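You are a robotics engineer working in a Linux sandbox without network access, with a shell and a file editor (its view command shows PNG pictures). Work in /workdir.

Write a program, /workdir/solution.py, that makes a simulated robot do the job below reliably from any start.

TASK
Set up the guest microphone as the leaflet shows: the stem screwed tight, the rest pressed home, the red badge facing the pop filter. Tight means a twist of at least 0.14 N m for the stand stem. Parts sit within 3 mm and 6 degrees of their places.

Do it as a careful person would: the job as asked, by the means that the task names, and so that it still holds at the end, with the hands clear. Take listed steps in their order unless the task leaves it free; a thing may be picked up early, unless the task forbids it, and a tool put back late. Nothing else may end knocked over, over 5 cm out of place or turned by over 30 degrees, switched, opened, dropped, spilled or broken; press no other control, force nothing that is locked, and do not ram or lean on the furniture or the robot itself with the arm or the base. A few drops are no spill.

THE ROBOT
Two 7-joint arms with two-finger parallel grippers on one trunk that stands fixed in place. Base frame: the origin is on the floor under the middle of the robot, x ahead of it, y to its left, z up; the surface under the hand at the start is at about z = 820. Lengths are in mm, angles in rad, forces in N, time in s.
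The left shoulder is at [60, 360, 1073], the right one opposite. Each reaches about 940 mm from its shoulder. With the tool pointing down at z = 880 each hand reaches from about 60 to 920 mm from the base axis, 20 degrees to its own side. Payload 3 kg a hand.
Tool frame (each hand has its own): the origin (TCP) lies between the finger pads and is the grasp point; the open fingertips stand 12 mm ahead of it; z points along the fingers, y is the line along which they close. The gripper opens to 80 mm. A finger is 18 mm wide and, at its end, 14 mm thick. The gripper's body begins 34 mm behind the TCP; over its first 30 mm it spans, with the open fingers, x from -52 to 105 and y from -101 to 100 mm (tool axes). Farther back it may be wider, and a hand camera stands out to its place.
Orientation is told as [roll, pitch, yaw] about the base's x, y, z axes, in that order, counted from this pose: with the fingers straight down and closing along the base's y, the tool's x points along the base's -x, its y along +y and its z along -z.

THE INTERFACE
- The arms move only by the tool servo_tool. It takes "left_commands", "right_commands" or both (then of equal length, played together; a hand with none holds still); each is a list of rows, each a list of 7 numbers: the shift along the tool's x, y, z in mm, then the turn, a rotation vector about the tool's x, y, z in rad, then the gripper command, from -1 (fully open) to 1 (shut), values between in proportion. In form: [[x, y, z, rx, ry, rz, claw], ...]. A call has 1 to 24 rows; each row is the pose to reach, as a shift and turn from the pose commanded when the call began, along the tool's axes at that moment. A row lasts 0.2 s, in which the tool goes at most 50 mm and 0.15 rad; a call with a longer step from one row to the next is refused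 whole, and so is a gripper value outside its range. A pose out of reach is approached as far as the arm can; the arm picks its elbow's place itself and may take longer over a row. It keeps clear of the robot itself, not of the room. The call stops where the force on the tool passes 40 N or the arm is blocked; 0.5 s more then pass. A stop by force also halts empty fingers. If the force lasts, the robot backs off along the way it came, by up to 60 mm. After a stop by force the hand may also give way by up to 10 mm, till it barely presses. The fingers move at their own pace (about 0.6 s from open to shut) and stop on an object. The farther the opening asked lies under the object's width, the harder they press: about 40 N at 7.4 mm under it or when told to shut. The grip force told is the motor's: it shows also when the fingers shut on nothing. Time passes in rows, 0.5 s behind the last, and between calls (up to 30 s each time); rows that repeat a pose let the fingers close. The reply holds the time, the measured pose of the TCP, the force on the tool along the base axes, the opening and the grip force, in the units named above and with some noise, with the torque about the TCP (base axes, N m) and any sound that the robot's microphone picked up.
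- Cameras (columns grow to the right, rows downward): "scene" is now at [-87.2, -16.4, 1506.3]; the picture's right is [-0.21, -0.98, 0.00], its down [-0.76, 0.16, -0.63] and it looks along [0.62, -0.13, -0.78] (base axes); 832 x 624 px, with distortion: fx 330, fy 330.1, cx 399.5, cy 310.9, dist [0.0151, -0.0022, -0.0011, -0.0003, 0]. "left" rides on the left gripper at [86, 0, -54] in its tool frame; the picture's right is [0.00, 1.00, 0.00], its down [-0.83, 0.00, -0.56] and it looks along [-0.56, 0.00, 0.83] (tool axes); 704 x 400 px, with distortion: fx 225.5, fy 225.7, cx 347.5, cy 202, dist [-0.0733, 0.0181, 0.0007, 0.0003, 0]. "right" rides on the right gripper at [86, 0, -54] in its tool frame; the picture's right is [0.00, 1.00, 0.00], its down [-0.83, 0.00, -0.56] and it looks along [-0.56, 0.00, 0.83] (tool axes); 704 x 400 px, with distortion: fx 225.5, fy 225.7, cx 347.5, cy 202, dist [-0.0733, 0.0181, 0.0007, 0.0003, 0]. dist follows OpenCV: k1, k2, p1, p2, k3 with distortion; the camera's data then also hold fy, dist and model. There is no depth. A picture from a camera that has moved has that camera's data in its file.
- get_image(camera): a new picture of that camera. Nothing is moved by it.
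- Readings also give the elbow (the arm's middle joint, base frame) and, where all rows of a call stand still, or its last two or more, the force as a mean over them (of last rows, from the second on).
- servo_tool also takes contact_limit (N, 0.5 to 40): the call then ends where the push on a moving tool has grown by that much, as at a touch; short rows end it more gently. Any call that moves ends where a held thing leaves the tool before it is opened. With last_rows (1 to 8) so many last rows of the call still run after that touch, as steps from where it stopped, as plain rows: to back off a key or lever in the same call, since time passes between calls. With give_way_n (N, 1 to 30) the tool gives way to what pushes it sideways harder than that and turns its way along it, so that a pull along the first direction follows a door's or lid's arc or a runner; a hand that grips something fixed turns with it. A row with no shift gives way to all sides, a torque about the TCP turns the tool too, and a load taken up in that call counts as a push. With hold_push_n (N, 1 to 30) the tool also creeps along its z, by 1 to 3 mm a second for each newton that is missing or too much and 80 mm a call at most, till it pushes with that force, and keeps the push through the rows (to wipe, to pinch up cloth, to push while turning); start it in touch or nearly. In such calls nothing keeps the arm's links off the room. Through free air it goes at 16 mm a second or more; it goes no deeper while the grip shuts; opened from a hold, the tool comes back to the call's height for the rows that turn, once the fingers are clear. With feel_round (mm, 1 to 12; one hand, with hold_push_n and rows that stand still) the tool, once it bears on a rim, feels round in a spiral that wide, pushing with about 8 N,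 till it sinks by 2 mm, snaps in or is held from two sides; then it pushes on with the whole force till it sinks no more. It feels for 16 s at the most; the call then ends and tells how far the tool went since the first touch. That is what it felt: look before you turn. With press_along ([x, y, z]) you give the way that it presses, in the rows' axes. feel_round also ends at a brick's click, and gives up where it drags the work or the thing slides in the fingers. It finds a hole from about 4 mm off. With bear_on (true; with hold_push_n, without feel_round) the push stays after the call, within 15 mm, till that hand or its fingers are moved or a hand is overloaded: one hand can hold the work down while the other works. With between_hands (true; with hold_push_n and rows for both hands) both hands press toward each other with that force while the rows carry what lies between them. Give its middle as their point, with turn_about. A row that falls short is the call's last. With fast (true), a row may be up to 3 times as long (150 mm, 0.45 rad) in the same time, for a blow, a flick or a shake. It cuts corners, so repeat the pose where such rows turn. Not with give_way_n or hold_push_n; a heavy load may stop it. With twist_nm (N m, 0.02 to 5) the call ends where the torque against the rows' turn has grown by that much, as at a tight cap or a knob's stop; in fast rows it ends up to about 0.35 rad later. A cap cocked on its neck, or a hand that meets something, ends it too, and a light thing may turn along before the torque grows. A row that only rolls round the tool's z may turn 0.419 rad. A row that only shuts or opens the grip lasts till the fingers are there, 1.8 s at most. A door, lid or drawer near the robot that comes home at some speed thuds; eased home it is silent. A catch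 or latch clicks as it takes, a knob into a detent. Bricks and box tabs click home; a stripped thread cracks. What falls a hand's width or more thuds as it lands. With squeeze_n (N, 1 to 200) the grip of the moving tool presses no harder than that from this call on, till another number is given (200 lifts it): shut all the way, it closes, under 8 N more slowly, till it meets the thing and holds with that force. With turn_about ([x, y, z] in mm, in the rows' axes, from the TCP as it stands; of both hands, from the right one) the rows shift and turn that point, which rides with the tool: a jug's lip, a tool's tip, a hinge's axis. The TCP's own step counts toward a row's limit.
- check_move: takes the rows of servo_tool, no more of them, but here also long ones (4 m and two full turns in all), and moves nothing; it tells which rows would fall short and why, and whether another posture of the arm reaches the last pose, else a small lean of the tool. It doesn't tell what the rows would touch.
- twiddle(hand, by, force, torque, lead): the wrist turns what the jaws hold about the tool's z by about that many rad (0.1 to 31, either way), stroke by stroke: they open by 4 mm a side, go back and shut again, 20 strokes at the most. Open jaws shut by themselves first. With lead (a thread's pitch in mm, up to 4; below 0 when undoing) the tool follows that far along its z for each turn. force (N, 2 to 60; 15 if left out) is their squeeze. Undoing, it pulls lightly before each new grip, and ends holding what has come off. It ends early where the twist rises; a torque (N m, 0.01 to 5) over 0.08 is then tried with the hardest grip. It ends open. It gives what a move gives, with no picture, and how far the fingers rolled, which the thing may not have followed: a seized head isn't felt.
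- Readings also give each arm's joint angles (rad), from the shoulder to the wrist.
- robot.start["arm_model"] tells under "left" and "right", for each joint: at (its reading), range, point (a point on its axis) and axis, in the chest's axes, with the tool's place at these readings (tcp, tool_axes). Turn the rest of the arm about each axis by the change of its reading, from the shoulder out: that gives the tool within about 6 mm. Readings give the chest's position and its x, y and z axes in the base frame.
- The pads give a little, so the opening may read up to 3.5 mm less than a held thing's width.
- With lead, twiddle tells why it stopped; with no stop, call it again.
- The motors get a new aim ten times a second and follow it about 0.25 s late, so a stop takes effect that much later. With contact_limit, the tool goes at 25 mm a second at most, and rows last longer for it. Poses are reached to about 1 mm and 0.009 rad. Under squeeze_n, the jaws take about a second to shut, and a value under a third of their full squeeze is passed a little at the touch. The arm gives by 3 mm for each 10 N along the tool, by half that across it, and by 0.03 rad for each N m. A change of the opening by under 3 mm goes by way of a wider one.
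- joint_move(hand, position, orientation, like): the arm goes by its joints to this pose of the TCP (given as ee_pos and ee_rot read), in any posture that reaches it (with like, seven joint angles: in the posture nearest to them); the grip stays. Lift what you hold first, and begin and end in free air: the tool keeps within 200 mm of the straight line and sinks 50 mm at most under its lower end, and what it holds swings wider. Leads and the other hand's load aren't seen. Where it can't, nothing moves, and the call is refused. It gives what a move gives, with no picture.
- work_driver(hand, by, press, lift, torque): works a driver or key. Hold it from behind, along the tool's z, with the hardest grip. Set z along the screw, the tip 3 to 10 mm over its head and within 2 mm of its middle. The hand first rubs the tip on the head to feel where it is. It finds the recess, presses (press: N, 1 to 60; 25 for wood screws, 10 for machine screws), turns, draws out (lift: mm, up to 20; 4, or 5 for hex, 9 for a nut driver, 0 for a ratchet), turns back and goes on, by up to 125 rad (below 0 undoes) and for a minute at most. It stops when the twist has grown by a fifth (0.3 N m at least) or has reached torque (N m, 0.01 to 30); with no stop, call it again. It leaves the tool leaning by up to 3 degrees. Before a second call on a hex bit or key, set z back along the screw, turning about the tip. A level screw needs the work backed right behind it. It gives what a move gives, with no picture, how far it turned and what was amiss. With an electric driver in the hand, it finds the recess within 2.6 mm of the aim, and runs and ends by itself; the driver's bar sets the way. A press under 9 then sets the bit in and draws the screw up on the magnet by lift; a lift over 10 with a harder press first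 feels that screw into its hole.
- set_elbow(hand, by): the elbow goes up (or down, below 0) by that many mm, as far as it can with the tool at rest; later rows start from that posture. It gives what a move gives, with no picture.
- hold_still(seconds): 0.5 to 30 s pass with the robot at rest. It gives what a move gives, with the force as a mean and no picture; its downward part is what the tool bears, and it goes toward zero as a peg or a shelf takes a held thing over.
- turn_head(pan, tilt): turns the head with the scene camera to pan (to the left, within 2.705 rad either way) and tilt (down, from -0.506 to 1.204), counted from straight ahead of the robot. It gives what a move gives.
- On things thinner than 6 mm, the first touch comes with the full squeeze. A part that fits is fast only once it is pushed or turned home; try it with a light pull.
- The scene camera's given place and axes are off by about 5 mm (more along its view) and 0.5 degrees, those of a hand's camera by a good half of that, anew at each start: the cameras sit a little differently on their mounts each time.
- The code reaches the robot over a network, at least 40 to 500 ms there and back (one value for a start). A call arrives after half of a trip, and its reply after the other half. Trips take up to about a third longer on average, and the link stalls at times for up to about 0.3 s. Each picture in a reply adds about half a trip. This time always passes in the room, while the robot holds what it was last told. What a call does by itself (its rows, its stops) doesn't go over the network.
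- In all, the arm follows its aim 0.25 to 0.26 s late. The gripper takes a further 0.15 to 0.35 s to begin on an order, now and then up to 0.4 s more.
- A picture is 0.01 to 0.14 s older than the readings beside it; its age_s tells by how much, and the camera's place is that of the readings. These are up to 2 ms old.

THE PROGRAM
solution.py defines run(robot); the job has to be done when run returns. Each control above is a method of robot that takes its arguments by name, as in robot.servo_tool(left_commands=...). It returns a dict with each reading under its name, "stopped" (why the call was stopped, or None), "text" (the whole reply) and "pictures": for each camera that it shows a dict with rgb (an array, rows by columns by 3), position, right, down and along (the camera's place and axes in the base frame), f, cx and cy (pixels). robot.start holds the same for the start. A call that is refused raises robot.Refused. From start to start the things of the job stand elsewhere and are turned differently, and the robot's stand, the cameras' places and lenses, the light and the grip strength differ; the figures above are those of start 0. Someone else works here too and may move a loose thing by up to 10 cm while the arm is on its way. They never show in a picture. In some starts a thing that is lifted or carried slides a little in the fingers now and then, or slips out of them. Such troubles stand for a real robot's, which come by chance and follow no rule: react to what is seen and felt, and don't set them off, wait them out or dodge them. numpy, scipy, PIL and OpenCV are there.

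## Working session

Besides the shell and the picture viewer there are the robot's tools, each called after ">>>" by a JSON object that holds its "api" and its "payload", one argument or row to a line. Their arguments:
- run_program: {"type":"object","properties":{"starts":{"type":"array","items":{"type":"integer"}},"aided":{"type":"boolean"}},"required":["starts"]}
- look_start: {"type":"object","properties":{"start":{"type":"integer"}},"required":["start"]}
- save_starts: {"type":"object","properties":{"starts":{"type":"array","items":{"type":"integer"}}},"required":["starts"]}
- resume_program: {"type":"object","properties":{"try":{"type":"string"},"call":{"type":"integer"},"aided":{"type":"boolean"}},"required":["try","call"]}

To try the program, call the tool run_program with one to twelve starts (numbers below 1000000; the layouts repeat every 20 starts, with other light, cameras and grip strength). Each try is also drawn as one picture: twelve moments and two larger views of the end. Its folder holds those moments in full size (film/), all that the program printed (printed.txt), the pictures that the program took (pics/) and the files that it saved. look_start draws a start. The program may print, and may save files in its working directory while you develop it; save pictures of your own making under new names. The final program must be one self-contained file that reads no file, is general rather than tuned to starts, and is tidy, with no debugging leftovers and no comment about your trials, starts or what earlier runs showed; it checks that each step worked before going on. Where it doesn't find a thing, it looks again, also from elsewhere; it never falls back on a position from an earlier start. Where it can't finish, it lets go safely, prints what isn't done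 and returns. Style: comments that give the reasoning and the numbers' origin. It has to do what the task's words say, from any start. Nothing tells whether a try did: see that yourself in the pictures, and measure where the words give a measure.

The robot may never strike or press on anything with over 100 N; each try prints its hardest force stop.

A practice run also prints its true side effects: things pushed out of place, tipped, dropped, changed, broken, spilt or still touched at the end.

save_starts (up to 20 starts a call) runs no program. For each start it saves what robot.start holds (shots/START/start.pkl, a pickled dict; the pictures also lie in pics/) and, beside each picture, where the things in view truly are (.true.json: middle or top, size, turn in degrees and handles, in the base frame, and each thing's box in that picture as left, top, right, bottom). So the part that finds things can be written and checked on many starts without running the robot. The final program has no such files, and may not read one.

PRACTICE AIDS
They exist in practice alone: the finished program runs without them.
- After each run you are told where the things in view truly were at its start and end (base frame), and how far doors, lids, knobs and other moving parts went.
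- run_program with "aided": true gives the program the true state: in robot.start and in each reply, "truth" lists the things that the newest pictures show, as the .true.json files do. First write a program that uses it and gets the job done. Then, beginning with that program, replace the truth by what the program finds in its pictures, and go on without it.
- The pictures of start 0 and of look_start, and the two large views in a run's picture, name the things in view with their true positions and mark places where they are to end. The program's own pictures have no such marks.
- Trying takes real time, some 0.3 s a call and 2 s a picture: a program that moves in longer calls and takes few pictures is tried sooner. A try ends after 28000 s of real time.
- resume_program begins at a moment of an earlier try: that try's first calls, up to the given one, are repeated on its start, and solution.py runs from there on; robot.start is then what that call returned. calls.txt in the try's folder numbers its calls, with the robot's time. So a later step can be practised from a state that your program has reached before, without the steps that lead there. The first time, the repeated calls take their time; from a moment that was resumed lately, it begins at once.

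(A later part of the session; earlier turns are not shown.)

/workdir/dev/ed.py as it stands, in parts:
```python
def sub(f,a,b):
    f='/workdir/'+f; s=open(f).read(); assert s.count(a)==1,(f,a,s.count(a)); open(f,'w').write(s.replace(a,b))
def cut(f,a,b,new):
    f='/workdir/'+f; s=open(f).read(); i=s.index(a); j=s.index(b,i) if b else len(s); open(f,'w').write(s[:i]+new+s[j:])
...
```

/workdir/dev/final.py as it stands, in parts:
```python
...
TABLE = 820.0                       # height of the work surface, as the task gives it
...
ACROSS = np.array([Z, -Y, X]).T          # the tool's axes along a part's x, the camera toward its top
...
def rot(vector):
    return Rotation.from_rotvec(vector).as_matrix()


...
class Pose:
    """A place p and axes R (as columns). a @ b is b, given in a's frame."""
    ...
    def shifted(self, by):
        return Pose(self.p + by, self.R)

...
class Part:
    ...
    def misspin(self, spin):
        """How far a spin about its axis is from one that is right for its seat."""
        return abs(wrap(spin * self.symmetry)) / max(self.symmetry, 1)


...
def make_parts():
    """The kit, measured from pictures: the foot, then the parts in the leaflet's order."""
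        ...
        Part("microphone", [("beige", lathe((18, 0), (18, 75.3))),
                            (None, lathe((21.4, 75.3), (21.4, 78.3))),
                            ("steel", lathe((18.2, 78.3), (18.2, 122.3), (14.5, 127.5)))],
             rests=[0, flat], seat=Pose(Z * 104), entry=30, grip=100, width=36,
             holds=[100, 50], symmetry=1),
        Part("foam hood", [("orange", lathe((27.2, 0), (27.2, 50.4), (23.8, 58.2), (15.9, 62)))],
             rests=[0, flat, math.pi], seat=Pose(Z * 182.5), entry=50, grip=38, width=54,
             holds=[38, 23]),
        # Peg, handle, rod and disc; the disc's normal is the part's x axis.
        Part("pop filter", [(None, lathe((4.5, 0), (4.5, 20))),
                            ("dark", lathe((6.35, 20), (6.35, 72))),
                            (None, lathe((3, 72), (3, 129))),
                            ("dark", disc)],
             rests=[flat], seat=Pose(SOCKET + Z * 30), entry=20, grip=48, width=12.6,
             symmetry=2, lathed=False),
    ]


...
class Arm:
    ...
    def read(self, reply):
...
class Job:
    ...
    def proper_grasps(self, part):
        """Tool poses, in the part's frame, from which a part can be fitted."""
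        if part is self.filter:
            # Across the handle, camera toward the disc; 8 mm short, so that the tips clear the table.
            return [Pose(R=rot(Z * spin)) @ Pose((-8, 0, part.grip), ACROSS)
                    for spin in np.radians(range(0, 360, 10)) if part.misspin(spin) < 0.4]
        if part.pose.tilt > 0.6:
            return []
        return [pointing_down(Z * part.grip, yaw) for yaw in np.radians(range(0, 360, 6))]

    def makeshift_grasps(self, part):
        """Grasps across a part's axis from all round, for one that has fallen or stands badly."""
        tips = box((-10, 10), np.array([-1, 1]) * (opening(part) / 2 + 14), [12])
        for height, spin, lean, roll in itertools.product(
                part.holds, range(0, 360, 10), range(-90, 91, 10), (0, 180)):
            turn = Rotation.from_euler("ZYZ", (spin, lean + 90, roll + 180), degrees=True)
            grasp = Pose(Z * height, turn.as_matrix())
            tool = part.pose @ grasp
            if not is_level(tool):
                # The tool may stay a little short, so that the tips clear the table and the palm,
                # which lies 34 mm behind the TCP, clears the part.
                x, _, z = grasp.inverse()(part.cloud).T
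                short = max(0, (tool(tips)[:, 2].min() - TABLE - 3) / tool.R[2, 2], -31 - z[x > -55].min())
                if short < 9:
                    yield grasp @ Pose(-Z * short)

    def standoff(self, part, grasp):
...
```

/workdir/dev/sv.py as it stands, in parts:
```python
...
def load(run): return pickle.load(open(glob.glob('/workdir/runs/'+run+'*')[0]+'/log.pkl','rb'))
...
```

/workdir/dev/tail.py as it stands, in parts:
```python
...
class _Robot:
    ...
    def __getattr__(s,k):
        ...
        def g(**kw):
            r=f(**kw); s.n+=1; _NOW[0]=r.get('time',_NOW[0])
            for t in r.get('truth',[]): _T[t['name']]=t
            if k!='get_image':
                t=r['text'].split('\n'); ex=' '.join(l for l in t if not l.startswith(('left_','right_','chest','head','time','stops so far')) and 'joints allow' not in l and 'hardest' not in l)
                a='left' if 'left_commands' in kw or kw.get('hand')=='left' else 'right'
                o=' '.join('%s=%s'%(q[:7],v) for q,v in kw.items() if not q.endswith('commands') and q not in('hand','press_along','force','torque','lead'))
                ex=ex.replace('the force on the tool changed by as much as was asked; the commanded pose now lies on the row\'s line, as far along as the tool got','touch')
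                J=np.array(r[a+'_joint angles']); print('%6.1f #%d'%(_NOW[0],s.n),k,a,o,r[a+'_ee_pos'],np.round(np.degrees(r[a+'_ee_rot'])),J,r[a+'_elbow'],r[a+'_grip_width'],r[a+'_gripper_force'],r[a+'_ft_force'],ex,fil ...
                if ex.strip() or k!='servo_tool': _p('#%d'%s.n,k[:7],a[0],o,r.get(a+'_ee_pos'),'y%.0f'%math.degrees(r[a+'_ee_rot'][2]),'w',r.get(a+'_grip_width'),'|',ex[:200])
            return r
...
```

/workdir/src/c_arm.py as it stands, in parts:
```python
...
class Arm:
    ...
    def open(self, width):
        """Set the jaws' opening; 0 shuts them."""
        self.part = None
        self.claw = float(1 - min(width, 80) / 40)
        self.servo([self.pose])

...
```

View /workdir/runs/051_start238/film.png

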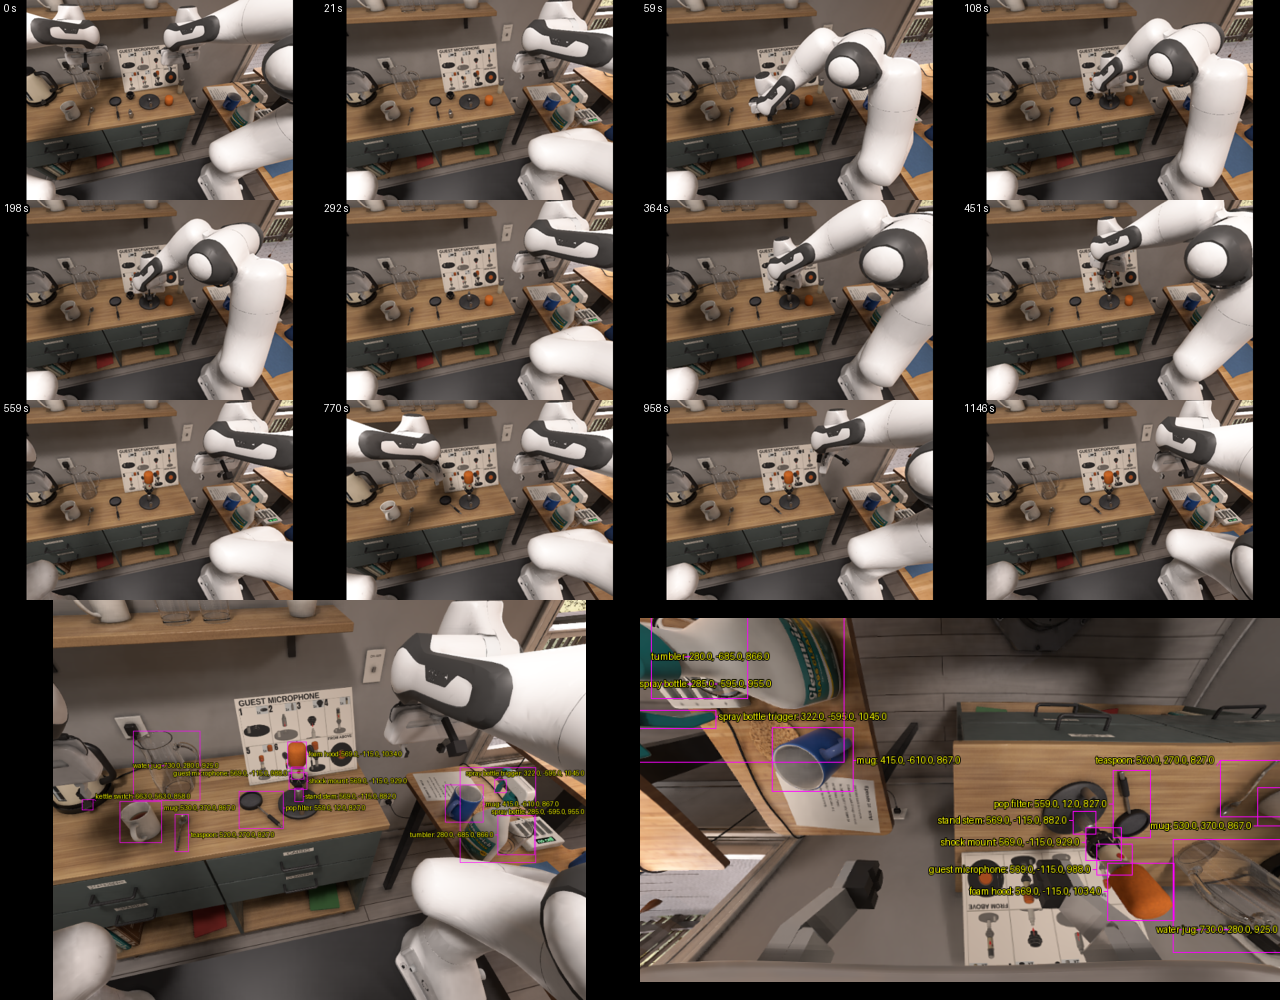

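```bash
cd /workdir && ls runs/051_start238/pics | grep png | tr '\n' ' '; echo; sed -n '225,420p' runs/051_start238/calls.txt | sed 's/servo_tool/s/;s/get_image/IMG/' | tr '\n' ';'; cat dev/tail.py
```

```text
000_left.png 000_right.png 000_scene.png 006_scene.png 008_left.png 011_left.png 013_left.png 017_right.png 020_right.png 022_right.png 026_right.png 032_right.png 040_right.png 042_right.png 047_right.png 058_right.png 068_right.png 079_right.png 092_right.png 107_right.png 109_right.png 116_left.png 118_left.png 120_left.png 124_right.png 126_right.png 128_right.png 131_right.png 137_right.png 143_right.png 146_right.png 151_right.png 159_right.png 162_right.png 168_left.png 170_left.png 172_left.png 176_right.png 178_right.png 180_right.png 182_right.png 185_right.png 188_right.png 191_right.png 197_right.png 203_right.png 207_right.png 211_right.png 220_right.png 222_right.png 228_left.png 230_left.png 232_left.png 235_right.png 237_right.png 239_right.png 243_right.png 248_right.png 254_right.png 257_right.png 261_right.png 266_right.png 275_right.png 277_right.png 284_left.png 286_left.png 288_left.png 292_right.png 294_right.png 296_right.png 302_left.png 308_left.png 310_left.png 312_left.png 317_right.png 319_right.png 321_right.png 326_left.png 329_left.png 340_left.png 342_left.png 347_left.png 350_right.png 352_right.png 356_right.png 361_left.png 366_left.png 380_left.png 383_left.png 387_left.png 390_right.png 392_right.png 396_right.png 401_left.png 412_left.png 414_left.png 416_left.png 421_right.png 423_right.png 425_right.png 430_right.png 444_left.png 446_left.png 448_left.png 451_right.png 453_right.png 455_right.png 460_left.png 462_left.png 464_left.png 469_right.png 471_right.png 473_right.png 478_left.png 480_left.png 482_left.png 485_right.png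 487_right.png 489_right.png 495_left.png 497_left.png 499_left.png 503_right.png 505_right.png 507_right.png 512_left.png 514_left.png 516_left.png 519_right.png 521_right.png 524_right.png 529_left.png 531_left.png 533_left.png 537_right.png 539_right.png 541_right.png 547_left.png 549_left.png 552_left.png 555_right.png 557_right.png 559_right.png 
225 524.6 s s;226 524.9 s IMG;227 527.0 s s;228 528.0 s s;229 529.1 s s;230 529.4 s IMG;231 530.7 s s;232 531.8 s s;233 532.8 s s;234 533.1 s IMG;235 534.4 s s;236 535.5 s s;237 536.6 s s;238 541.6 s s;239 544.9 s s;240 546.7 s s;241 548.0 s s;242 549.7 s s;243 550.0 s IMG;244 552.9 s s;245 553.2 s IMG;246 554.5 s s;247 557.2 s s;248 558.7 s set_elbow;249 560.0 s s;250 562.7 s s;251 563.0 s IMG;252 566.0 s s;253 566.3 s IMG;254 569.8 s s;255 570.1 s IMG;256 573.5 s s;257 574.9 s set_elbow;258 577.3 s s;259 577.6 s IMG;260 580.6 s s;261 580.9 s IMG;262 584.5 s s;263 584.8 s IMG;264 590.6 s s;265 593.7 s s;266 598.6 s s;267 599.8 s s;268 600.1 s IMG;269 605.4 s s;270 606.6 s s;271 608.2 s s;272 609.2 s s;273 612.0 s s;274 612.3 s IMG;275 615.2 s s;276 615.6 s IMG;277 619.1 s s;278 619.5 s IMG;279 623.0 s s;280 624.5 s set_elbow;281 626.9 s s;282 627.3 s IMG;283 630.4 s s;284 630.8 s IMG;285 634.2 s s;286 634.6 s IMG;287 653.4 s s;288 656.5 s s;289 661.1 s s;290 661.5 s IMG;291 662.7 s s;292 665.8 s s;293 666.1 s IMG;294 667.3 s s;295 668.8 s s;296 670.0 s s;297 671.4 s s;298 673.2 s s;299 675.3 s s;300 680.0 s s;301 681.6 s s;302 682.7 s s;303 686.2 s s;304 686.5 s IMG;305 689.6 s s;306 689.9 s IMG;307 692.2 s s;308 695.4 s s;309 697.0 s s;310 697.4 s IMG;311 700.8 s s;312 703.3 s s;313 703.6 s IMG;314 706.8 s s;315 707.1 s IMG;316 708.6 s s;317 711.9 s s;318 713.3 s s;319 713.6 s IMG;320 731.8 s s;321 734.9 s s;322 739.6 s s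;323 740.1 s IMG;324 741.3 s s;325 742.4 s s;326 743.4 s s;327 746.6 s s;328 746.9 s IMG;329 748.2 s s;330 749.2 s s;331 750.3 s s;332 751.7 s s;333 752.8 s s;334 754.2 s s;335 755.8 s s;336 757.4 s s;337 762.0 s s;338 763.7 s set_elbow;339 765.5 s s;340 766.6 s s;341 770.1 s s;342 770.5 s IMG;343 773.5 s s;344 773.8 s IMG;345 776.1 s s;346 779.4 s s;347 780.9 s s;348 781.3 s IMG;349 784.6 s s;350 787.1 s s;351 787.4 s IMG;352 790.6 s s;353 790.9 s IMG;354 792.5 s s;355 795.7 s s;356 797.1 s s;357 797.5 s IMG;358 817.2 s s;359 820.4 s s;360 825.2 s s;361 825.5 s IMG;362 826.8 s s;363 827.8 s s;364 828.9 s s;365 831.8 s s;366 833.2 s s;367 834.9 s s;368 839.6 s s;369 841.0 s s;370 842.1 s s;371 845.6 s s;372 845.9 s IMG;373 848.8 s s;374 849.1 s IMG;375 852.8 s s;376 853.2 s IMG;377 856.8 s s;378 858.3 s set_elbow;379 860.8 s s;380 861.1 s IMG;381 864.2 s s;382 864.5 s IMG;383 868.1 s s;384 868.4 s IMG;385 874.9 s s;386 877.3 s s;387 881.6 s s;388 883.6 s s;389 884.0 s IMG;390 885.2 s s;391 886.2 s s;392 887.3 s s;393 890.2 s s;394 891.5 s s;395 893.1 s s;396 894.9 s s;397 896.5 s s;398 901.4 s s;399 903.6 s s;400 905.5 s s;401 908.2 s s;402 908.5 s IMG;403 911.4 s s;404 911.8 s IMG;405 915.3 s s;406 915.6 s IMG;407 918.9 s s;408 921.4 s s;409 921.7 s IMG;410 924.8 s s;411 925.1 s IMG;412 928.7 s s;413 929.0 s IMG;414 935.0 s s;415 938.1 s s;416 939.1 s s;417 942.7 s s;418 943.0 s IMG;419 946.7 s s;420 947.0 s IMG;

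# ================= development hooks (not in the final file) =================
import pickle, traceback, time as _time
np.set_printoptions(precision=1, suppress=True, linewidth=220)
_LOG=[]; _T={}; _OUT=open('trace.txt','w'); _ALL=open('all.txt','w'); _NOW=[0.0]; _STACK=[]
_N={'foot':'microphone foot','stem':'stand stem','shock mount':'shock mount','microphone':'guest microphone','foam hood':'foam hood','pop filter':'pop filter'}
def _p(*a): print('%6.1f'%_NOW[0],' '*len(_STACK),*a,file=_OUT); _OUT.flush()
def _true(part):
    t=_T.get(_N[part.name]); return 'T[%.0f %.0f %.0f] y%.0f t%.0f'%(*t['centre'],t['yaw'],t['tilt']) if t else ''
class _Robot:
    def __init__(s,r): s._r=r; s.n=0
    def __getattr__(s,k):
        f=getattr(s._r,k)
        if k in('start','Refused'): return f
        def g(**kw):
            r=f(**kw); s.n+=1; _NOW[0]=r.get('time',_NOW[0])
            for t in r.get('truth',[]): _T[t['name']]=t
            if k!='get_image':
                t=r['text'].split('\n'); ex=' '.join(l for l in t if not l.startswith(('left_','right_','chest','head','time','stops so far')) and 'joints allow' not in l and 'hardest' not in l)
                a='left' if 'left_commands' in kw or kw.get('hand')=='left' else 'right'
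                o=' '.join('%s=%s'%(q[:7],v) for q,v in kw.items() if not q.endswith('commands') and q not in('hand','press_along','force','torque','lead'))
                ex=ex.replace('the force on the tool changed by as much as was asked; the commanded pose now lies on the row\'s line, as far along as the tool got','touch')
                J=np.array(r[a+'_joint angles']); print('%6.1f #%d'%(_NOW[0],s.n),k,a,o,r[a+'_ee_pos'],np.round(np.degrees(r[a+'_ee_rot'])),J,r[a+'_elbow'],r[a+'_grip_width'],r[a+'_gripper_force'],r[a+'_ft_force'],ex,file=_ALL,flush=True)
                if ex.strip() or k!='servo_tool': _p('#%d'%s.n,k[:7],a[0],o,r.get(a+'_ee_pos'),'y%.0f'%math.degrees(r[a+'_ee_rot'][2]),'w',r.get(a+'_grip_width'),'|',ex[:200])
            return r
        return g
def _wrap(cls,name,after=None):
    f=getattr(cls,name)
    def g(self,*a,**k):
        _STACK.append(name); t0=_time.process_time()
        try: r=f(self,*a,**k)
        finally: _STACK.pop()
        _p(name,*[getattr(x,'name','') for x in a],'#%d L%d'%(_JOB[0].robot.n,len(_LOG)-1),after(self,r,*a) if after else '')
        return r
    setattr(cls,name,g)
_JOB=[None]; _init=Job.__init__
def _i(self,robot): _init(self,robot); _JOB[0]=self
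Job.__init__=_i
def _part(p):
    if not p.pose: return p.name+' NONE '+_true(p)
    return '%s at %s tilt %.1f spin %.1f %s'%(p.name,p.centre,math.degrees(p.pose.tilt),math.degrees(azimuth(p.pose.R[:,0])),_true(p))
def _off(j,p): o=j.bench.offset(p); return 'off %s tilt %.1f spin %.1f '%(o.p,math.degrees(o.tilt),math.degrees(azimuth(o.R[:,0])))
_look=Arm.look
def _l(self,helped=None):
    v=_look(self,helped); j=_JOB[0]; pic={k:x for k,x in v.lens.items() if k!='rgb'}; pic['png']=cv2.imencode('.png',v.lens['rgb'])[1]
    _LOG.append(dict(tag=' '.join(_STACK[-2:]),cam=self.name,pic=pic,p=self.pose.p,R=self.pose.R,width=self.width,truth=dict(_T),t=_NOW[0],camera=(self.camera.p,self.camera.R),
        parts=[p.pose and (p.pose.p,p.pose.R) for p in j.bench.parts],home=len(j.bench.home),helped=helped and (helped.pose.p,helped.pose.R,helped.width)))
    return v
Arm.look=_l
_wrap(Job,'survey',lambda j,r,*a:'edges %.0f %.0f cams %s %s\n'%(j.bench.low[0]-j.foot.pose.p[0],j.bench.high[0]-j.foot.pose.p[0],j.left.camera.p,j.right.camera.p)+'\n'.join('          '+_part(p) for p in j.bench.parts if p not in j.bench.home))
_wrap(Job,'track',lambda j,r,p,v:_part(p)+' sup %.2f pres %.2f'%(support(p,v[-1:],j.bench.known),presence(p,v[-1:])))
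_wrap(Job,'pick',lambda j,R,p:(lambda r:'%s %s yaw %.0f pitch %.0f w %.1f g %.0f clear %.0f'%(R[1] or 'MAKESHIFT',r.name,math.degrees(azimuth(-r.pose.R[:,0])),math.degrees(pitch(r.grasp)),r.width,r.squeeze,j.bench.clearance(r,r.pose,loaded=False)))(R[0]))
_wrap(Job,'measure_held',lambda j,r,a:_off(j,a.part)+'in hand %s '%a.grasp(Z*a.part.grip)+_part(a.part)+(' sup %.2f'%support(a.part,r,j.bench.known) if r else ' UNSEEN'))
_wrap(Job,'lower',lambda j,r,a:_off(j,a.part)+_true(a.part))
_wrap(Job,'press_home',lambda j,r,a:str(r)+' '+_off(j,a.part)+_true(a.part))
_wrap(Job,'start_thread',lambda j,r,a,f:_off(j,a.part)+_true(a.part))
_wrap(Job,'put_down',lambda j,r,a:str(a.pose.p))
_wrap(Arm,'roll_upper_arm',lambda a,r,x:'%s %s'%(a.pose.p,np.array(a.joints)))
_wrap(Job,'inspect',lambda j,r,p:str(r)+' '+_off(j,p)+_true(p)+' foot '+_true(j.foot))
for _n in('carry','screw','let_go'): _wrap(Job,_n)
_tr=Trouble.__init__
def _t(self,*a): Exception.__init__(self,*a); _p('TROUBLE',*a,'|',' ; '.join(p.name+' '+_true(p) for p in _JOB[0].bench.parts if p.name in a[0]))
Trouble.__init__=_t
_run=run
def run(robot):
    try: _run(_Robot(robot))
    except SystemError: print('dev stop')
    except Exception: print(traceback.format_exc()[-700:])
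    finally: pickle.dump(_LOG,open('log.pkl','wb'))
# own drops, to practise the recovery
import os as _os
_DROP={}
if _os.path.exists('/workdir/dev/drop.txt'):
    _rg=np.random.default_rng()
    for _n in open('/workdir/dev/drop.txt').read().split('\n'):
        if _n.strip(): _n,_a,_b=_n.split(','); _DROP.setdefault(_n,[]).append(_rg.uniform(float(_a),float(_b)))
_mv=Arm.move
def _m(self,goal,*a,**k):
    j=_JOB[0]; part=self.part
    if part and _DROP.get(part.name) and 'carry' in _STACK:
        aim=j.bench.seat(part).p[:2]; want=min(_DROP[part.name][0],0.8*math.dist((j.origin@self.grasp)(Z*part.grip)[:2],aim))
        for pose in self.path(self.pose.p,goal,4):
            if math.dist((pose@self.grasp)(Z*part.grip)[:2],aim)<=want+2:
                _DROP[part.name].pop(0); _mv(self,pose); _p('INJECT',part.name,'%.0f'%want,_true(part))
                self.part=None; self.claw=1-(part.width+5)/40; self.servo([self.pose]*4); self.claw=1.0; self.part=part; self.servo([self.pose]); break
    return _mv(self,goal,*a,**k)
Arm.move=_m
_sv=Job.survey
def _s(self,attempt):
    if attempt>=2 and (_os.path.exists('/workdir/dev/drop.txt') or _os.path.exists('/workdir/dev/stop.txt')): raise SystemError('dev stop')
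    return _sv(self,attempt)
Job.survey=_s

# resuming: the start lacks pictures, and some parts may be home
if _os.path.exists('/workdir/dev/home.txt'):
    _H=int(open('/workdir/dev/home.txt').read()); _i0=Job.__init__
    def _i2(self,robot):
        st=dict(robot.start); st['pictures']={}
        for n in('left','right'): r=robot.get_image(camera=n); st['pictures'][n]=r['pictures'][n]; st.update({k:v for k,v in r.items() if k!='pictures'})
        robot.start=st; _i0(self,robot); self.bench.home=self.bench.parts[1:1+_H]
    Job.__init__=_i2
    _f0=Job.fit; Job.fit=lambda self,p:_f0(self,p)
    _sv2=Job.survey; _cur=[0]
    def _w(self):
        full=self.bench.parts
        class L(list):
            def __getitem__(s,k):
                if k==slice(1,None) and not _cur[0]: _cur[0]=1; return list(s)[1+_H:]
                return list.__getitem__(s,k)
        self.bench.parts=L(full); _w0(self)
    _w0=Job.work; Job.work=_w
# force a makeshift grasp once for the parts named in dev/force.txt
if _os.path.exists('/workdir/dev/force.txt'):
    _F=set(open('/workdir/dev/force.txt').read().strip().split(',')); _pg=Job.proper_grasps; _pd=Job.put_down
    Job.proper_grasps=lambda self,p:[] if p.name in _F else _pg(self,p)
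    def _pd2(self,arm,**k): n=arm.part.name; _pd(self,arm,**k); _F.discard(n)
    Job.put_down=_pd2

# a made-up trouble over the seat, once for each part named in dev/inject.txt
if _os.path.exists('/workdir/dev/inject.txt'):
    _I=set(open('/workdir/dev/inject.txt').read().strip().split(',')); _lu=Job.line_up
    def _lu2(self,arm,spin):
        _lu(self,arm,spin)
        if arm.part.name in _I: _I.discard(arm.part.name); raise Trouble('made-up trouble with the '+arm.part.name)
    Job.line_up=_lu2
```

```bash
cd /workdir && cat > dev/m51.py <<'E'
from PIL import Image, ImageDraw
def sheet(items,out,cols=3,w=587,h=333):
    rows=(len(items)+cols-1)//cols
    S=Image.new('RGB',(cols*w,rows*h))
    for k,(s,n) in enumerate(items):
        im=Image.open(f'runs/051_start{s}/pics/{n}.png').convert('RGB').resize((w,h))
        ImageDraw.Draw(im).text((4,4),f'{s} {n}',fill='yellow')
        S.paste(im,(k%cols*w,k//cols*h))
    S.save(out)
sheet([(238,n) for n in '286_left 302_left 310_left 326_left 329_left 342_left 361_left 366_left 383_left 401_left 414_left 430_right'.split()],'dev/m51a.png')
E
python dev/m51.py; for n in 326_left 329_left 361_left 366_left 401_left 430_right; do cat runs/051_start238/pics/$n.json | cut -c1-170; echo; done
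```

```text
{"position": [561.9, 64.4, 936.1], "right": [0.5216, -0.7913, 0.3189], "down": [-0.7873, -0.3024, 0.5373], "along": [-0.3288, -0.5314, -0.7807], "f": 225.5, "cx": 347.5, 

{"position": [571.6, 53.1, 892.5], "right": [0.523, -0.7883, 0.3241], "down": [-0.7859, -0.2988, 0.5414], "along": [-0.3299, -0.5378, -0.7759], "f": 225.5, "cx": 347.5, "

{"position": [568.3, 60.2, 936.5], "right": [0.511, -0.7946, 0.3278], "down": [-0.7902, -0.2843, 0.5428], "along": [-0.3381, -0.5365, -0.7732], "f": 225.5, "cx": 347.5, "

{"position": [574.1, 51.1, 891.9], "right": [0.5121, -0.7916, 0.3334], "down": [-0.789, -0.2802, 0.5468], "along": [-0.3393, -0.543, -0.7681], "f": 225.5, "cx": 347.5, "c

{"position": [566.3, 60.2, 935.1], "right": [0.5142, -0.7858, 0.3438], "down": [-0.7987, -0.2927, 0.5257], "along": [-0.3124, -0.5449, -0.7781], "f": 225.5, "cx": 347.5, 

{"position": [563.7, 63.8, 929.7], "right": [0.5108, -0.7859, 0.3484], "down": [-0.8057, -0.2963, 0.5129], "along": [-0.2999, -0.5427, -0.7845], "f": 225.5, "cx": 347.5, 
```

View /workdir/dev/m51a.png

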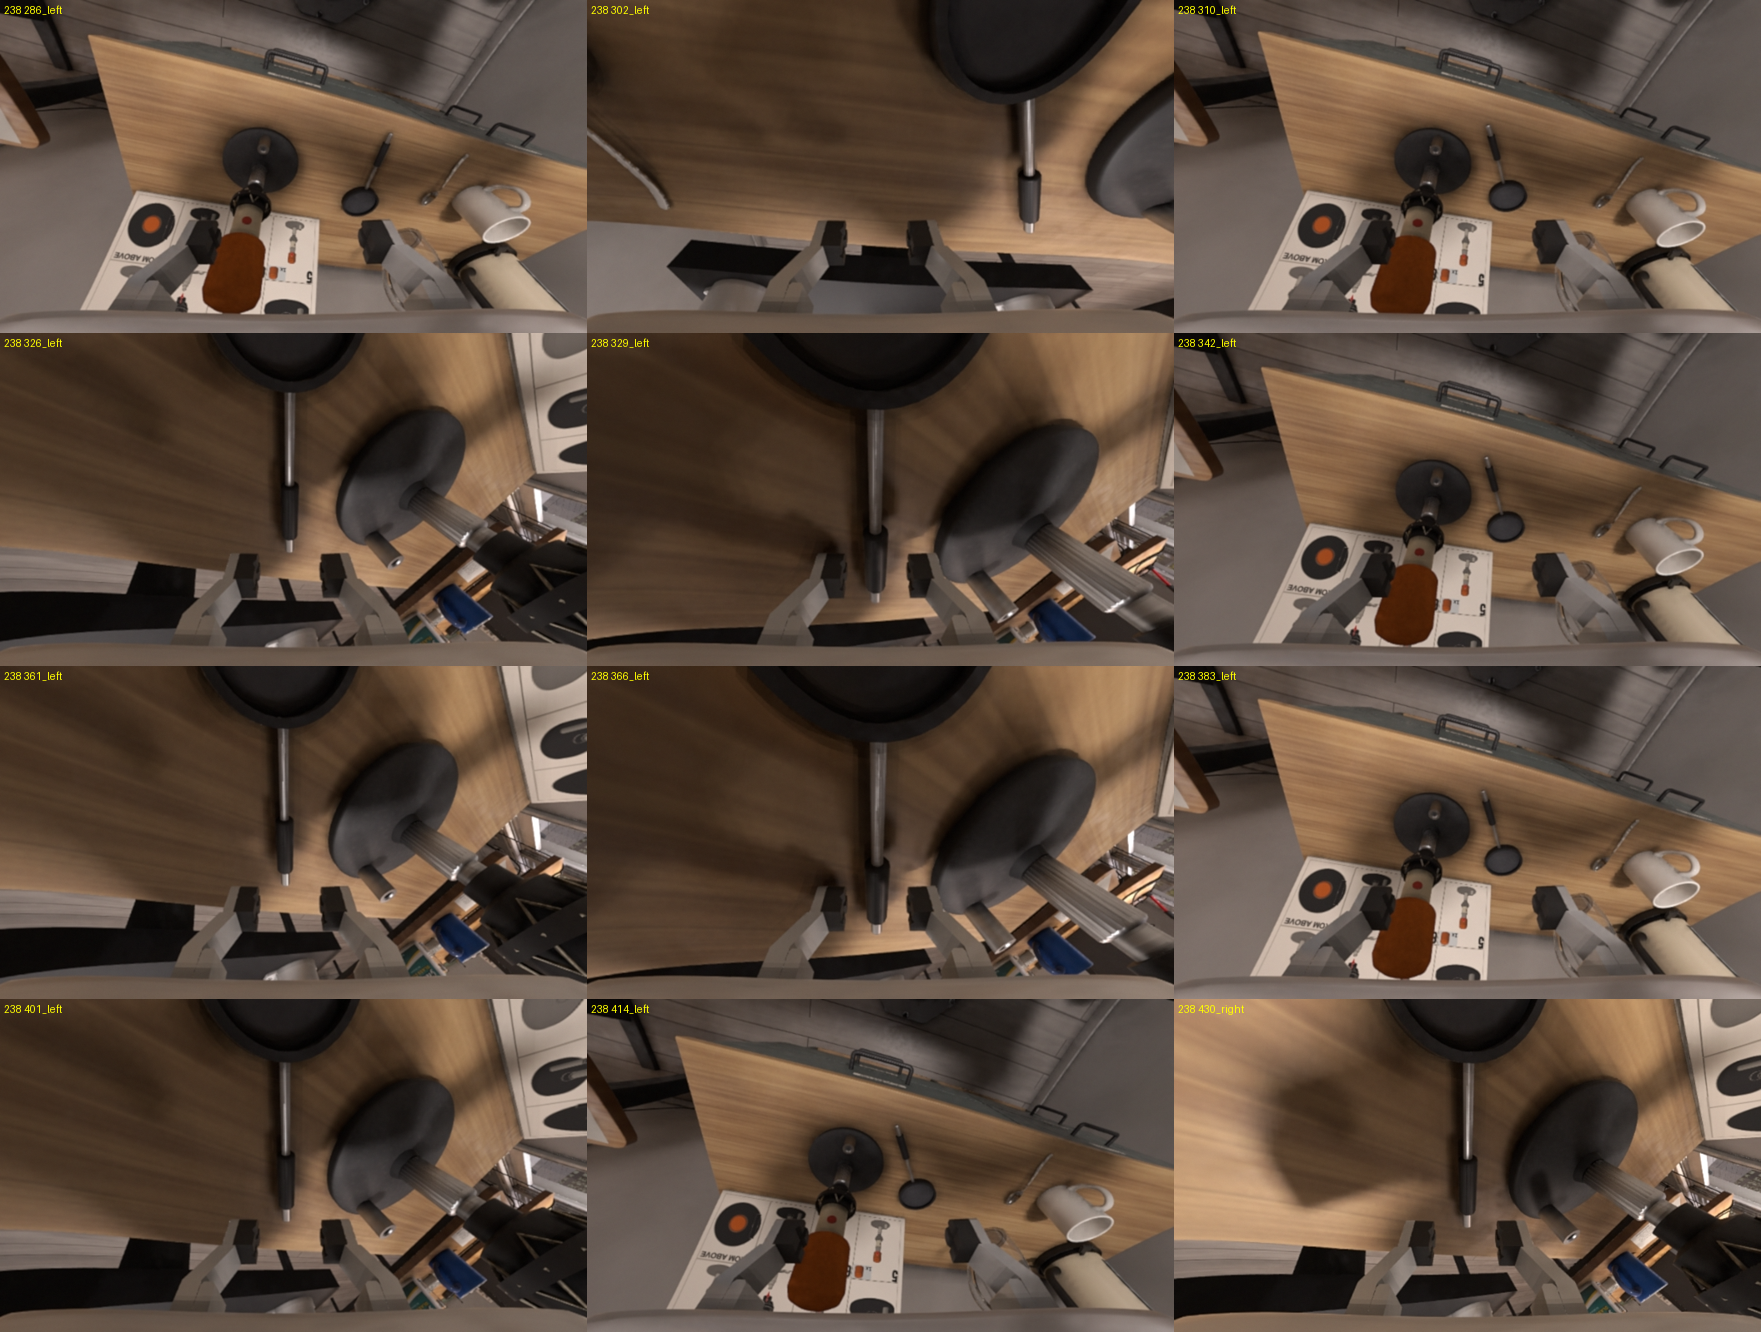

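```bash
cd /workdir && cat dev/u20.py; cat dev/ed.py; cat dev/build.sh; grep -n "holds\|girth" src/*.py; ls runs/*/log.pkl | wc -l
```

```text
# randomly moved hood / filter: which grasp, and then which spot for putting down
src=open('/workdir/dev/u16.py').read()
exec(src.split('def one(s)')[0])
from scipy.spatial.distance import cdist
class Got(Exception): pass
def fgap(arm,pose,part):
    return cdist(np.vstack([p.pose(p.cloud) for p in b.known if p is not part]+[b.crockery]),arm.forearm(pose)).min()-65
def one(s):
    T=layout(s); rg=np.random.default_rng(s+int(sys.argv[3])); out=[]
    for k in map(int,sys.argv[2]):
      n=0
      while n<int(sys.argv[1]):
        for p in b.parts:
            t=T[NN[p.name]]; R=np.eye(3)
            if p is j.foot: R=rot(Z*math.pi)
            if p is j.filter: R=rot(Z*math.radians(t['yaw']+90))@rot(Y*math.pi/2)
            if p is j.mic: R=rot(Z*rg.uniform(0,6.28))
            p.pose=Pose(np.array(t['centre'])-R@p.middle,R)
        b.home=b.parts[1:k]
        for p in b.home: p.pose=b.seat(p)
        b.low,b.high=LO+j.foot.pose.p[:2],HI+j.foot.pose.p[:2]; b.crockery=CROCKERY+j.foot.pose.p
        for a in j.arms: a.part=None; a.pose=pointing_down([380,380*a.side,1140],0); a.wrist=math.pi/4; a.width=80
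        p=b.parts[k]; a=rg.uniform(0,6.28); p.pose=p.pose.turned(Z*rg.uniform(-.45,.45),p.centre).shifted(rg.uniform(70,110)*np.array([math.cos(a),math.sin(a),0]))
        c=p.pose(p.cloud)[:,:2]
        if b.gap(p)<8 or (c.max(0)>b.high).any() or (p.centre[:2]<b.low+20).any(): continue
        n+=1; at=(p.centre-j.foot.pose.p)[:2].round()
        try:
            arm,g,pr=j.choose_grasp(p); tool=p.pose@g; r='' if pr else 'makeshift'
            fg=fgap(arm,tool,p)
            if fg<5 or not pr: r+=' %s tilt %.0f clear %.0f fore %.0f'%(arm.name,180-math.degrees(tool.tilt),b.clearance(arm,tool,p),fg)
            if not pr:
                arm.wrist=arm.turn_to(tool)[2]; arm.pose=tool; arm.part,arm.grasp,arm.width=p,g.inverse(),p.width
                arm.move=lambda *a,**k:None
                def tr(arm,goal): raise Got(goal)
                j.travel=tr
                try: j.put_down(arm)
                except Got as e:
                    spot=e.args[0].shifted(-25*Z); p.pose=spot@arm.grasp
                    r+=' -> %s tilt %.0f clear %.0f fore %.0f'%((p.centre-j.foot.pose.p)[:2].round(),math.degrees(p.pose.tilt),b.clearance(arm,spot,loaded=False),fgap(arm,spot,p))
                    arm.part=None; arm.pose=pointing_down([380,380*arm.side,1140],0); arm.wrist=math.pi/4; p.pose=p.pose.shifted(-Z*b.height(p))
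                    a2,g2,pr2=j.choose_grasp(p); r+=' then %s %s'%(a2.name,pr2 or 'AGAIN')
        except Trouble as e:
            gaps=[nearest(o.pose(o.cloud),p.centre) for o in b.parts[k+1:]]; r='NOROOM near %.0f %s'%(min(gaps+[999]),e)
        out.append(r and '%d %s %s %s'%(s,p.name,at,r))
    return out
with Pool(2) as P: R=sum(P.map(one,range(20)),[])
print(len(R),'noroom',sum('NOROOM' in r for r in R),'makeshift',sum('make' in r for r in R),'again',sum('AGAIN' in r for r in R)); print('\n'.join(r for r in R if r)[:7000])
def sub(f,a,b):
    f='/workdir/'+f; s=open(f).read(); assert s.count(a)==1,(f,a,s.count(a)); open(f,'w').write(s.replace(a,b))
def cut(f,a,b,new):
    f='/workdir/'+f; s=open(f).read(); i=s.index(a); j=s.index(b,i) if b else len(s); open(f,'w').write(s[:i]+new+s[j:])
A,B,C,D,E,T='src/a_geometry.py','src/b_vision.py','src/c_arm.py','src/d_bench.py','src/e_job.py','dev/tail.py'
cd /workdir; cat src/*.py > dev/final.py; cp dev/final.py solution.py; [ "$1" = final ] || cat dev/tail.py >> solution.py; python3 -c "import solution" && wc -l solution.py; rm -rf __pycache__
src/a_geometry.py:101:    """How far under the level a tool points when the part that it holds is upright."""
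src/a_geometry.py:134:                 holds=(), symmetry=0, lathed=True):
src/a_geometry.py:142:        self.holds = holds or [grip]    # heights of that width at which it is held to stand it up
src/a_geometry.py:170:        """Whether a tool that holds it at this slant can stand it up, or tip it over if upside down.
src/a_geometry.py:197:             rests=[0, flat], seat=Pose(Z * 26), entry=10, grip=38, width=24.5, holds=[42]),
src/a_geometry.py:208:             holds=[100, 50], symmetry=1),
src/a_geometry.py:211:             holds=[38, 23]),
src/c_arm.py:17:        self.part = self.grasp = None       # what it holds, and that part's pose in the tool frame
src/c_arm.py:18:        self.girth = 0.0                    # the width by which that part is held
src/c_arm.py:78:        if self.part and (self.squeeze < 5 or abs(self.width - self.girth) > 3.6):
src/c_arm.py:137:        self.part, self.girth = part, part.width
src/d_bench.py:182:        """The least gap between the arm at a pose, with what it holds, and everything else."""
src/e_job.py:144:                part.holds, range(0, 360, 10), range(-90, 91, 10), (0, 180)):
src/e_job.py:453:                arm.girth = arm.width
99
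```

```bash
cd /workdir && grep -h "pick pop filter" runs/04*/trace.txt | cut -c1-140 | tail -12; grep -h "TROUBLE the pop filter is not firmly" -B1 runs/0[34]*/trace.txt | cut -c1-220 | head -14; cat > dev/u31.py <<'E'
import pickle,glob,sys,math,numpy as np
exec(open('/workdir/dev/final.py').read())
f=make_parts()[5]; seen=set()
for n in sorted(glob.glob('/workdir/runs/0[34]*/log.pkl')):
    try: L=pickle.load(open(n,'rb'))
    except Exception as e: continue
    for a,b in zip(L,L[1:]):
        if 'pick' in b['tag'] and 'survey' in a['tag'] and b['home']==4 and b['parts'][5]:
            P=Pose(*b['parts'][5]); z=P(Z*48)[2]-TABLE; tl=math.degrees(P.tilt)-90; sp=math.degrees(math.asin(P.R[2,1]))
            if abs(z-7)>0.3 or abs(tl)>.3 or abs(sp)>.3: print(n.split('/')[3],'z %.1f %.1f %.1f tilt %.1f spin %.1f'%(P(Z*7)[2]-TABLE,z,P(Z*116)[2]-TABLE,tl,sp),b['truth'].get('pop filter',{}).get('tilt'))
E
timeout 500 python dev/u31.py
```

```text
 696.0  pick pop filter #334 L87 True left yaw -178 pitch 0 w 12.6 g 21 clear 48
 613.5  pick pop filter #32 L7 MAKESHIFT left yaw -20 pitch -180 w 12.7 g 22 clear 4
 614.0  pick pop filter #32 L7 MAKESHIFT left yaw -21 pitch -180 w 13.1 g 21 clear 6
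 689.0  pick pop filter #69 L15 True left yaw 0 pitch -0 w 12.7 g 21 clear 29
 614.5  pick pop filter #32 L7 MAKESHIFT left yaw -21 pitch -180 w 12.7 g 22 clear 6
 690.3  pick pop filter #69 L15 True left yaw 0 pitch 0 w 12.8 g 21 clear 31
 778.2  pick pop filter #112 L24 True left yaw -175 pitch -0 w 12.6 g 21 clear 42
 895.2  pick pop filter #167 L37 True left yaw -175 pitch -0 w 12.4 g 21 clear 41
1011.2  pick pop filter #453 L112 True left yaw 175 pitch -0 w 12.5 g 37 clear 49
1145.7  pick pop filter #511 L125 True left yaw 175 pitch -0 w 12.6 g 37 clear 49
 762.9  pick pop filter #429 L111 True left yaw 174 pitch -0 w 12.8 g 23 clear 49
 871.3  pick pop filter #485 L124 True left yaw 174 pitch -0 w 12.8 g 23 clear 48
 888.6   INJECT pop filter 10 T[463 -53 1005] y-90 t0
 891.5   TROUBLE the pop filter is not firmly in the fingers | pop filter T[463 -53 935] y-96 t10
--
 702.4   #74 servo_t l  [397.6, 124.8, 999.6] y178 w 0.1 | heard: thud stopped in row 11 (left hand): the held thing left the tool; the commanded pose is now the measured one
 702.4   TROUBLE the pop filter is not firmly in the fingers | pop filter T[458 122 827] y-85 t90
030_start32 z 7.1 7.0 6.9 tilt 0.1 spin -1.5 90
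030_start32 z 6.8 6.7 6.5 tilt 0.1 spin -1.5 90
031_start42 z 9.7 8.9 7.7 tilt 1.0 spin -1.5 90
031_start51 z 37.7 78.7 146.7 tilt -90.0 spin -0.0 0
032_start45 z 7.3 7.3 7.3 tilt 0.0 spin -0.0 90
033_start63 z 6.7 6.7 6.7 tilt 0.0 spin -0.0 90
041_start62 z 6.4 6.4 6.4 tilt 0.0 spin -0.0 90
046_start216 z 7.4 7.2 6.8 tilt 0.3 spin 0.1 90
048_start216 z 7.8 7.6 7.4 tilt 0.2 spin 1.1 90
048_start216 z 9.0 8.7 8.1 tilt 0.5 spin 0.3 90
049_start66 z 7.3 7.3 7.3 tilt 0.0 spin -0.0 90
```

```bash
cd /workdir && cat > dev/e52.py <<'E'
exec(open('dev/ed.py').read())
sub(A,"holds=(), symmetry=0","holds=None, symmetry=0")
sub(A,"        self.holds = holds or [grip]    # heights of that width at which it is held to stand it up\n",
      "        self.holds = holds or {grip: width}     # heights, with their widths, for just moving it\n")
sub(A,"holds=[42])","holds={42: 24.5})")
sub(A,"holds=[100, 50]","holds={100: 36, 50: 36}")
sub(A,"holds=[38, 23]","holds={38: 54, 23: 54}")
sub(A,"""        # Peg, handle, rod and disc; the disc's normal is the part's x axis.
""","""        # Peg, handle, rod and disc; the disc's normal is the part's x axis. The stand bars the hand
        # from about 110 mm of a filter that lies beside it, so the holds span that much.
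""")
sub(A,"             symmetry=2, lathed=False),","             holds={48: 12.6, 116: 6, 90: 6, 7: 9}, symmetry=2, lathed=False),")
sub(C,"""        self.part, self.girth = part, part.width
        self.grasp = grasp.shifted(-Y * grasp(Z * part.grip)[1])
""","""        height = min(part.holds, key=lambda height: np.linalg.norm(grasp(Z * height)))
        self.part, self.girth = part, part.holds[height]
        self.grasp = grasp.shifted(-Y * grasp(Z * height)[1])
""")
cut(E,"            # Across the handle, camera toward the disc;","        if part.pose.tilt > 0.6:",
"""            # Across the handle, camera toward the disc; 8 mm short and with the jaws level, so that
            # both tips clear the table.
            grasps = [Pose(R=rot(Z * spin)) @ Pose((-8, 0, part.grip), ACROSS)
                      for spin in np.radians(range(0, 360, 10)) if part.misspin(spin) < 0.4]
            return [grasp for grasp in grasps if abs((part.pose @ grasp).R[2, 1]) < 0.1]
""")
sub(E,"""                if short < 9:
                    yield grasp @ Pose(-Z * short)
""","""                if short < (9 if part.lathed else 11):      # at the thin filter the tips may graze it
                    yield grasp @ Pose(-Z * min(short, 8))
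""")
sub(E,"at the thin filter the tips may graze it","the thin filter leaves no reserve")
E
python dev/e52.py && sh dev/build.sh && awk 'length>110' dev/final.py | wc -l && time python dev/u20.py 12 5 1
```

```text
1591 solution.py
0
240 noroom 0 makeshift 8 again 0
4 pop filter [ 13. 344.] makeshift left tilt 10 clear 2 fore 93 -> [ -53. -160.] tilt 90 clear 36 fore 109 then left True
9 pop filter [ 15. 347.] makeshift left tilt 10 clear -4 fore 89 -> [ -53. -160.] tilt 90 clear 36 fore 102 then left True
11 pop filter [  5. 353.] makeshift left tilt 0 clear 0 fore 68 -> [-53. 160.] tilt 90 clear 32 fore 139 then left True
13 pop filter [ 37. 337.] makeshift left tilt 10 clear -3 fore 55 -> [-53. 160.] tilt 90 clear 26 fore 75 then left True
13 pop filter [ 10. 343.] makeshift left tilt 10 clear 3 fore 56 -> [-53. 160.] tilt 90 clear 26 fore 93 then left True
14 pop filter [ -1. 328.] makeshift right tilt 10 clear 8 fore 101 -> [ -53. -160.] tilt 90 clear 26 fore 75 then right True
15 pop filter [ 18. 325.] makeshift right tilt 0 clear 10 fore 72 -> [ -53. -160.] tilt 90 clear 32 fore 128 then left True
19 pop filter [  3. 332.] makeshift left tilt 0 clear 1 fore 72 -> [-53. 160.] tilt 90 clear 32 fore 121 then left True
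real	0m8.443s
user	0m14.972s
sys	0m0.139s
```

```bash
cd /workdir && sed -e 's/p.pose=p.pose.turned(Z\*rg.uniform(-.45,.45),p.centre).shifted(rg.uniform(70,110)\*np.array(\[math.cos(a),math.sin(a),0\]))/p.pose=p.pose.turned(Z*rg.uniform(-YAW,YAW),p.centre); p.pose=p.pose.shifted((j.foot.pose.p+(rg.uniform(-130,60),rg.uniform(-60,180),0)-p.centre)*(1,1,0))/' -e 's/b.gap(p)<8/b.gap(p)<2/' -e 's/^class Got/YAW=float(sys.argv[4])\nclass Got/' -e "s/n+=1; at=(p.centre-j.foot.pose.p)\[:2\].round()/n+=1; at='%s %.0f'%((p.centre-j.foot.pose.p)[:2].round(),math.degrees(azimuth(p.pose.R[:,2])))/" -e "s/r='' if pr else 'makeshift'/r='' if pr else 'makeshift h%.0f'%g.p[2]/" dev/u20.py > dev/u32.py && time python dev/u32.py 8 5 1 0.8 | cut -c1-170 | head -50; python dev/u32.py 8 5 2 3.14 | cut -c1-170 | grep -E "noroom|NOROOM|AGAIN"
```

```text
160 noroom 0 makeshift 29 again 0
0 pop filter [18. 87.] 11 makeshift h6 left tilt 10 clear -1 fore 102 -> [-53. 160.] tilt 90 clear 35 fore 61 then left True
0 pop filter [-50.  81.] 36 makeshift h6 left tilt 10 clear 10 fore 87 -> [-53. 160.] tilt 90 clear 33 fore 54 then left True
1 pop filter [31. 95.] 17 makeshift h116 left tilt 0 clear -4 fore 23 -> [-53. 160.] tilt 90 clear 32 fore 144 then left True
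1 pop filter [-35. 106.] 31 makeshift h6 left tilt 10 clear 2 fore 109 -> [-53. 160.] tilt 90 clear 26 fore 30 then left True
1 pop filter [-21.  88.] 24 makeshift h6 left tilt 10 clear 3 fore 102 -> [-53. 160.] tilt 90 clear 36 fore 67 then left True
2 pop filter [ -3. 101.] 6 makeshift h6 left tilt 10 clear 4 fore 156 -> [-53. 160.] tilt 90 clear 22 fore 22 then left True
3 pop filter [-28. 137.] 42 makeshift h117 left tilt 10 clear 30 fore 75 -> [-53. 160.] tilt 90 clear 25 fore 84 then left True
3 pop filter [-30. 109.] 22 makeshift h6 left tilt 10 clear 4 fore 127 -> [-53. 160.] tilt 90 clear 36 fore 64 then left True
3 pop filter [ 24. 137.] 41 makeshift h90 left tilt 0 clear 23 fore 63 -> [-53. 160.] tilt 90 clear 32 fore 147 then left True
5 pop filter [-10.  97.] 38 makeshift h117 left tilt 10 clear 8 fore 32 -> [ -53. -160.] tilt 90 clear 27 fore 33 then right True
5 pop filter [-26. 149.] 49 makeshift h117 left tilt 10 clear 30 fore 83 -> [-53. 160.] tilt 90 clear 26 fore 83 then left True
6 pop filter [31. 94.] -4 makeshift h6 left tilt 10 clear 1 fore 135 -> [-53. 160.] tilt 90 clear 36 fore 168 then left True
8 pop filter [ 18. 112.] 3 makeshift h6 left tilt 10 clear 1 fore 140 -> [ -53. -160.] tilt 90 clear 36 fore 89 then left True
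8 pop filter [20. 85.] 3 makeshift h6 left tilt 10 clear 1 fore 116 -> [ -53. -160.] tilt 90 clear 36 fore 89 then left True
10 pop filter [-26.  99.] 32 makeshift h6 left tilt 10 clear 1 fore 96 -> [-53. 160.] tilt 90 clear 28 fore 32 then left True
12 pop filter [-28. 117.] 42 makeshift h117 left tilt 10 clear 21 fore 67 -> [-53. 160.] tilt 90 clear 25 fore 88 then left True
15 pop filter [-10.  96.] 14 makeshift h6 left tilt 10 clear 3 fore 116 -> [-53. 160.] tilt 90 clear 36 fore 54 then left True
15 pop filter [ 22. 100.] 20 makeshift h116 left tilt 0 clear 5 fore 38 -> [-53. 160.] tilt 90 clear 32 fore 149 then left True
15 pop filter [ 32. 100.] -1 makeshift h6 left tilt 10 clear -0 fore 133 -> [ -53. -160.] tilt 90 clear 36 fore 86 then left True
16 pop filter [  3. 115.] 11 makeshift h6 left tilt 10 clear 1 fore 140 -> [-53. 160.] tilt 90 clear 35 fore 44 then left True
16 pop filter [-51.  99.] 42 makeshift h6 left tilt 10 clear 3 fore 91 -> [ -53. -160.] tilt 90 clear 36 fore 90 then left True
16 pop filter [  3. 121.] 35 makeshift h116 left tilt 0 clear 22 fore 63 -> [-53. 160.] tilt 90 clear 32 fore 145 then left True
17 pop filter [-11.  93.] 13 makeshift h6 left tilt 10 clear 4 fore 138 -> [-53. 160.] tilt 90 clear 36 fore 39 then left True
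17 pop filter [-20. 100.] 41 makeshift h117 left tilt 10 clear 4 fore 38 -> [-53. 160.] tilt 90 clear 26 fore 74 then left True
18 pop filter [-60.  95.] 49 makeshift h117 left tilt 10 clear 3 fore 83 -> [-53. 160.] tilt 90 clear 26 fore 86 then left True
18 pop filter [-15. 143.] 48 makeshift h117 left tilt 10 clear 30 fore 77 -> [-53. 160.] tilt 90 clear 26 fore 86 then left True
19 pop filter [-31. 103.] 23 makeshift h6 left tilt 10 clear 4 fore 130 -> [-53. 160.] tilt 90 clear 36 fore 67 then left True
19 pop filter [ 35. 125.] 25 makeshift h115 left tilt 10 clear 10 fore 66 -> [-53. 160.] tilt 90 clear 27 fore 103 then left True
19 pop filter [-16. 109.] 40 makeshift h117 left tilt 10 clear 13 fore 49 -> [-53. 160.] tilt 90 clear 27 fore 174 then left True
160 noroom 1 makeshift 47 again 0
18 pop filter [39. 86.] 155 NOROOM near 999 the hands have no room at the pop filter
real	0m22.192s
user	0m40.123s
sys	0m0.183s
```

```bash
cd /workdir && echo 4 > dev/home.txt && sh dev/build.sh
```

```text
1591 solution.py
```

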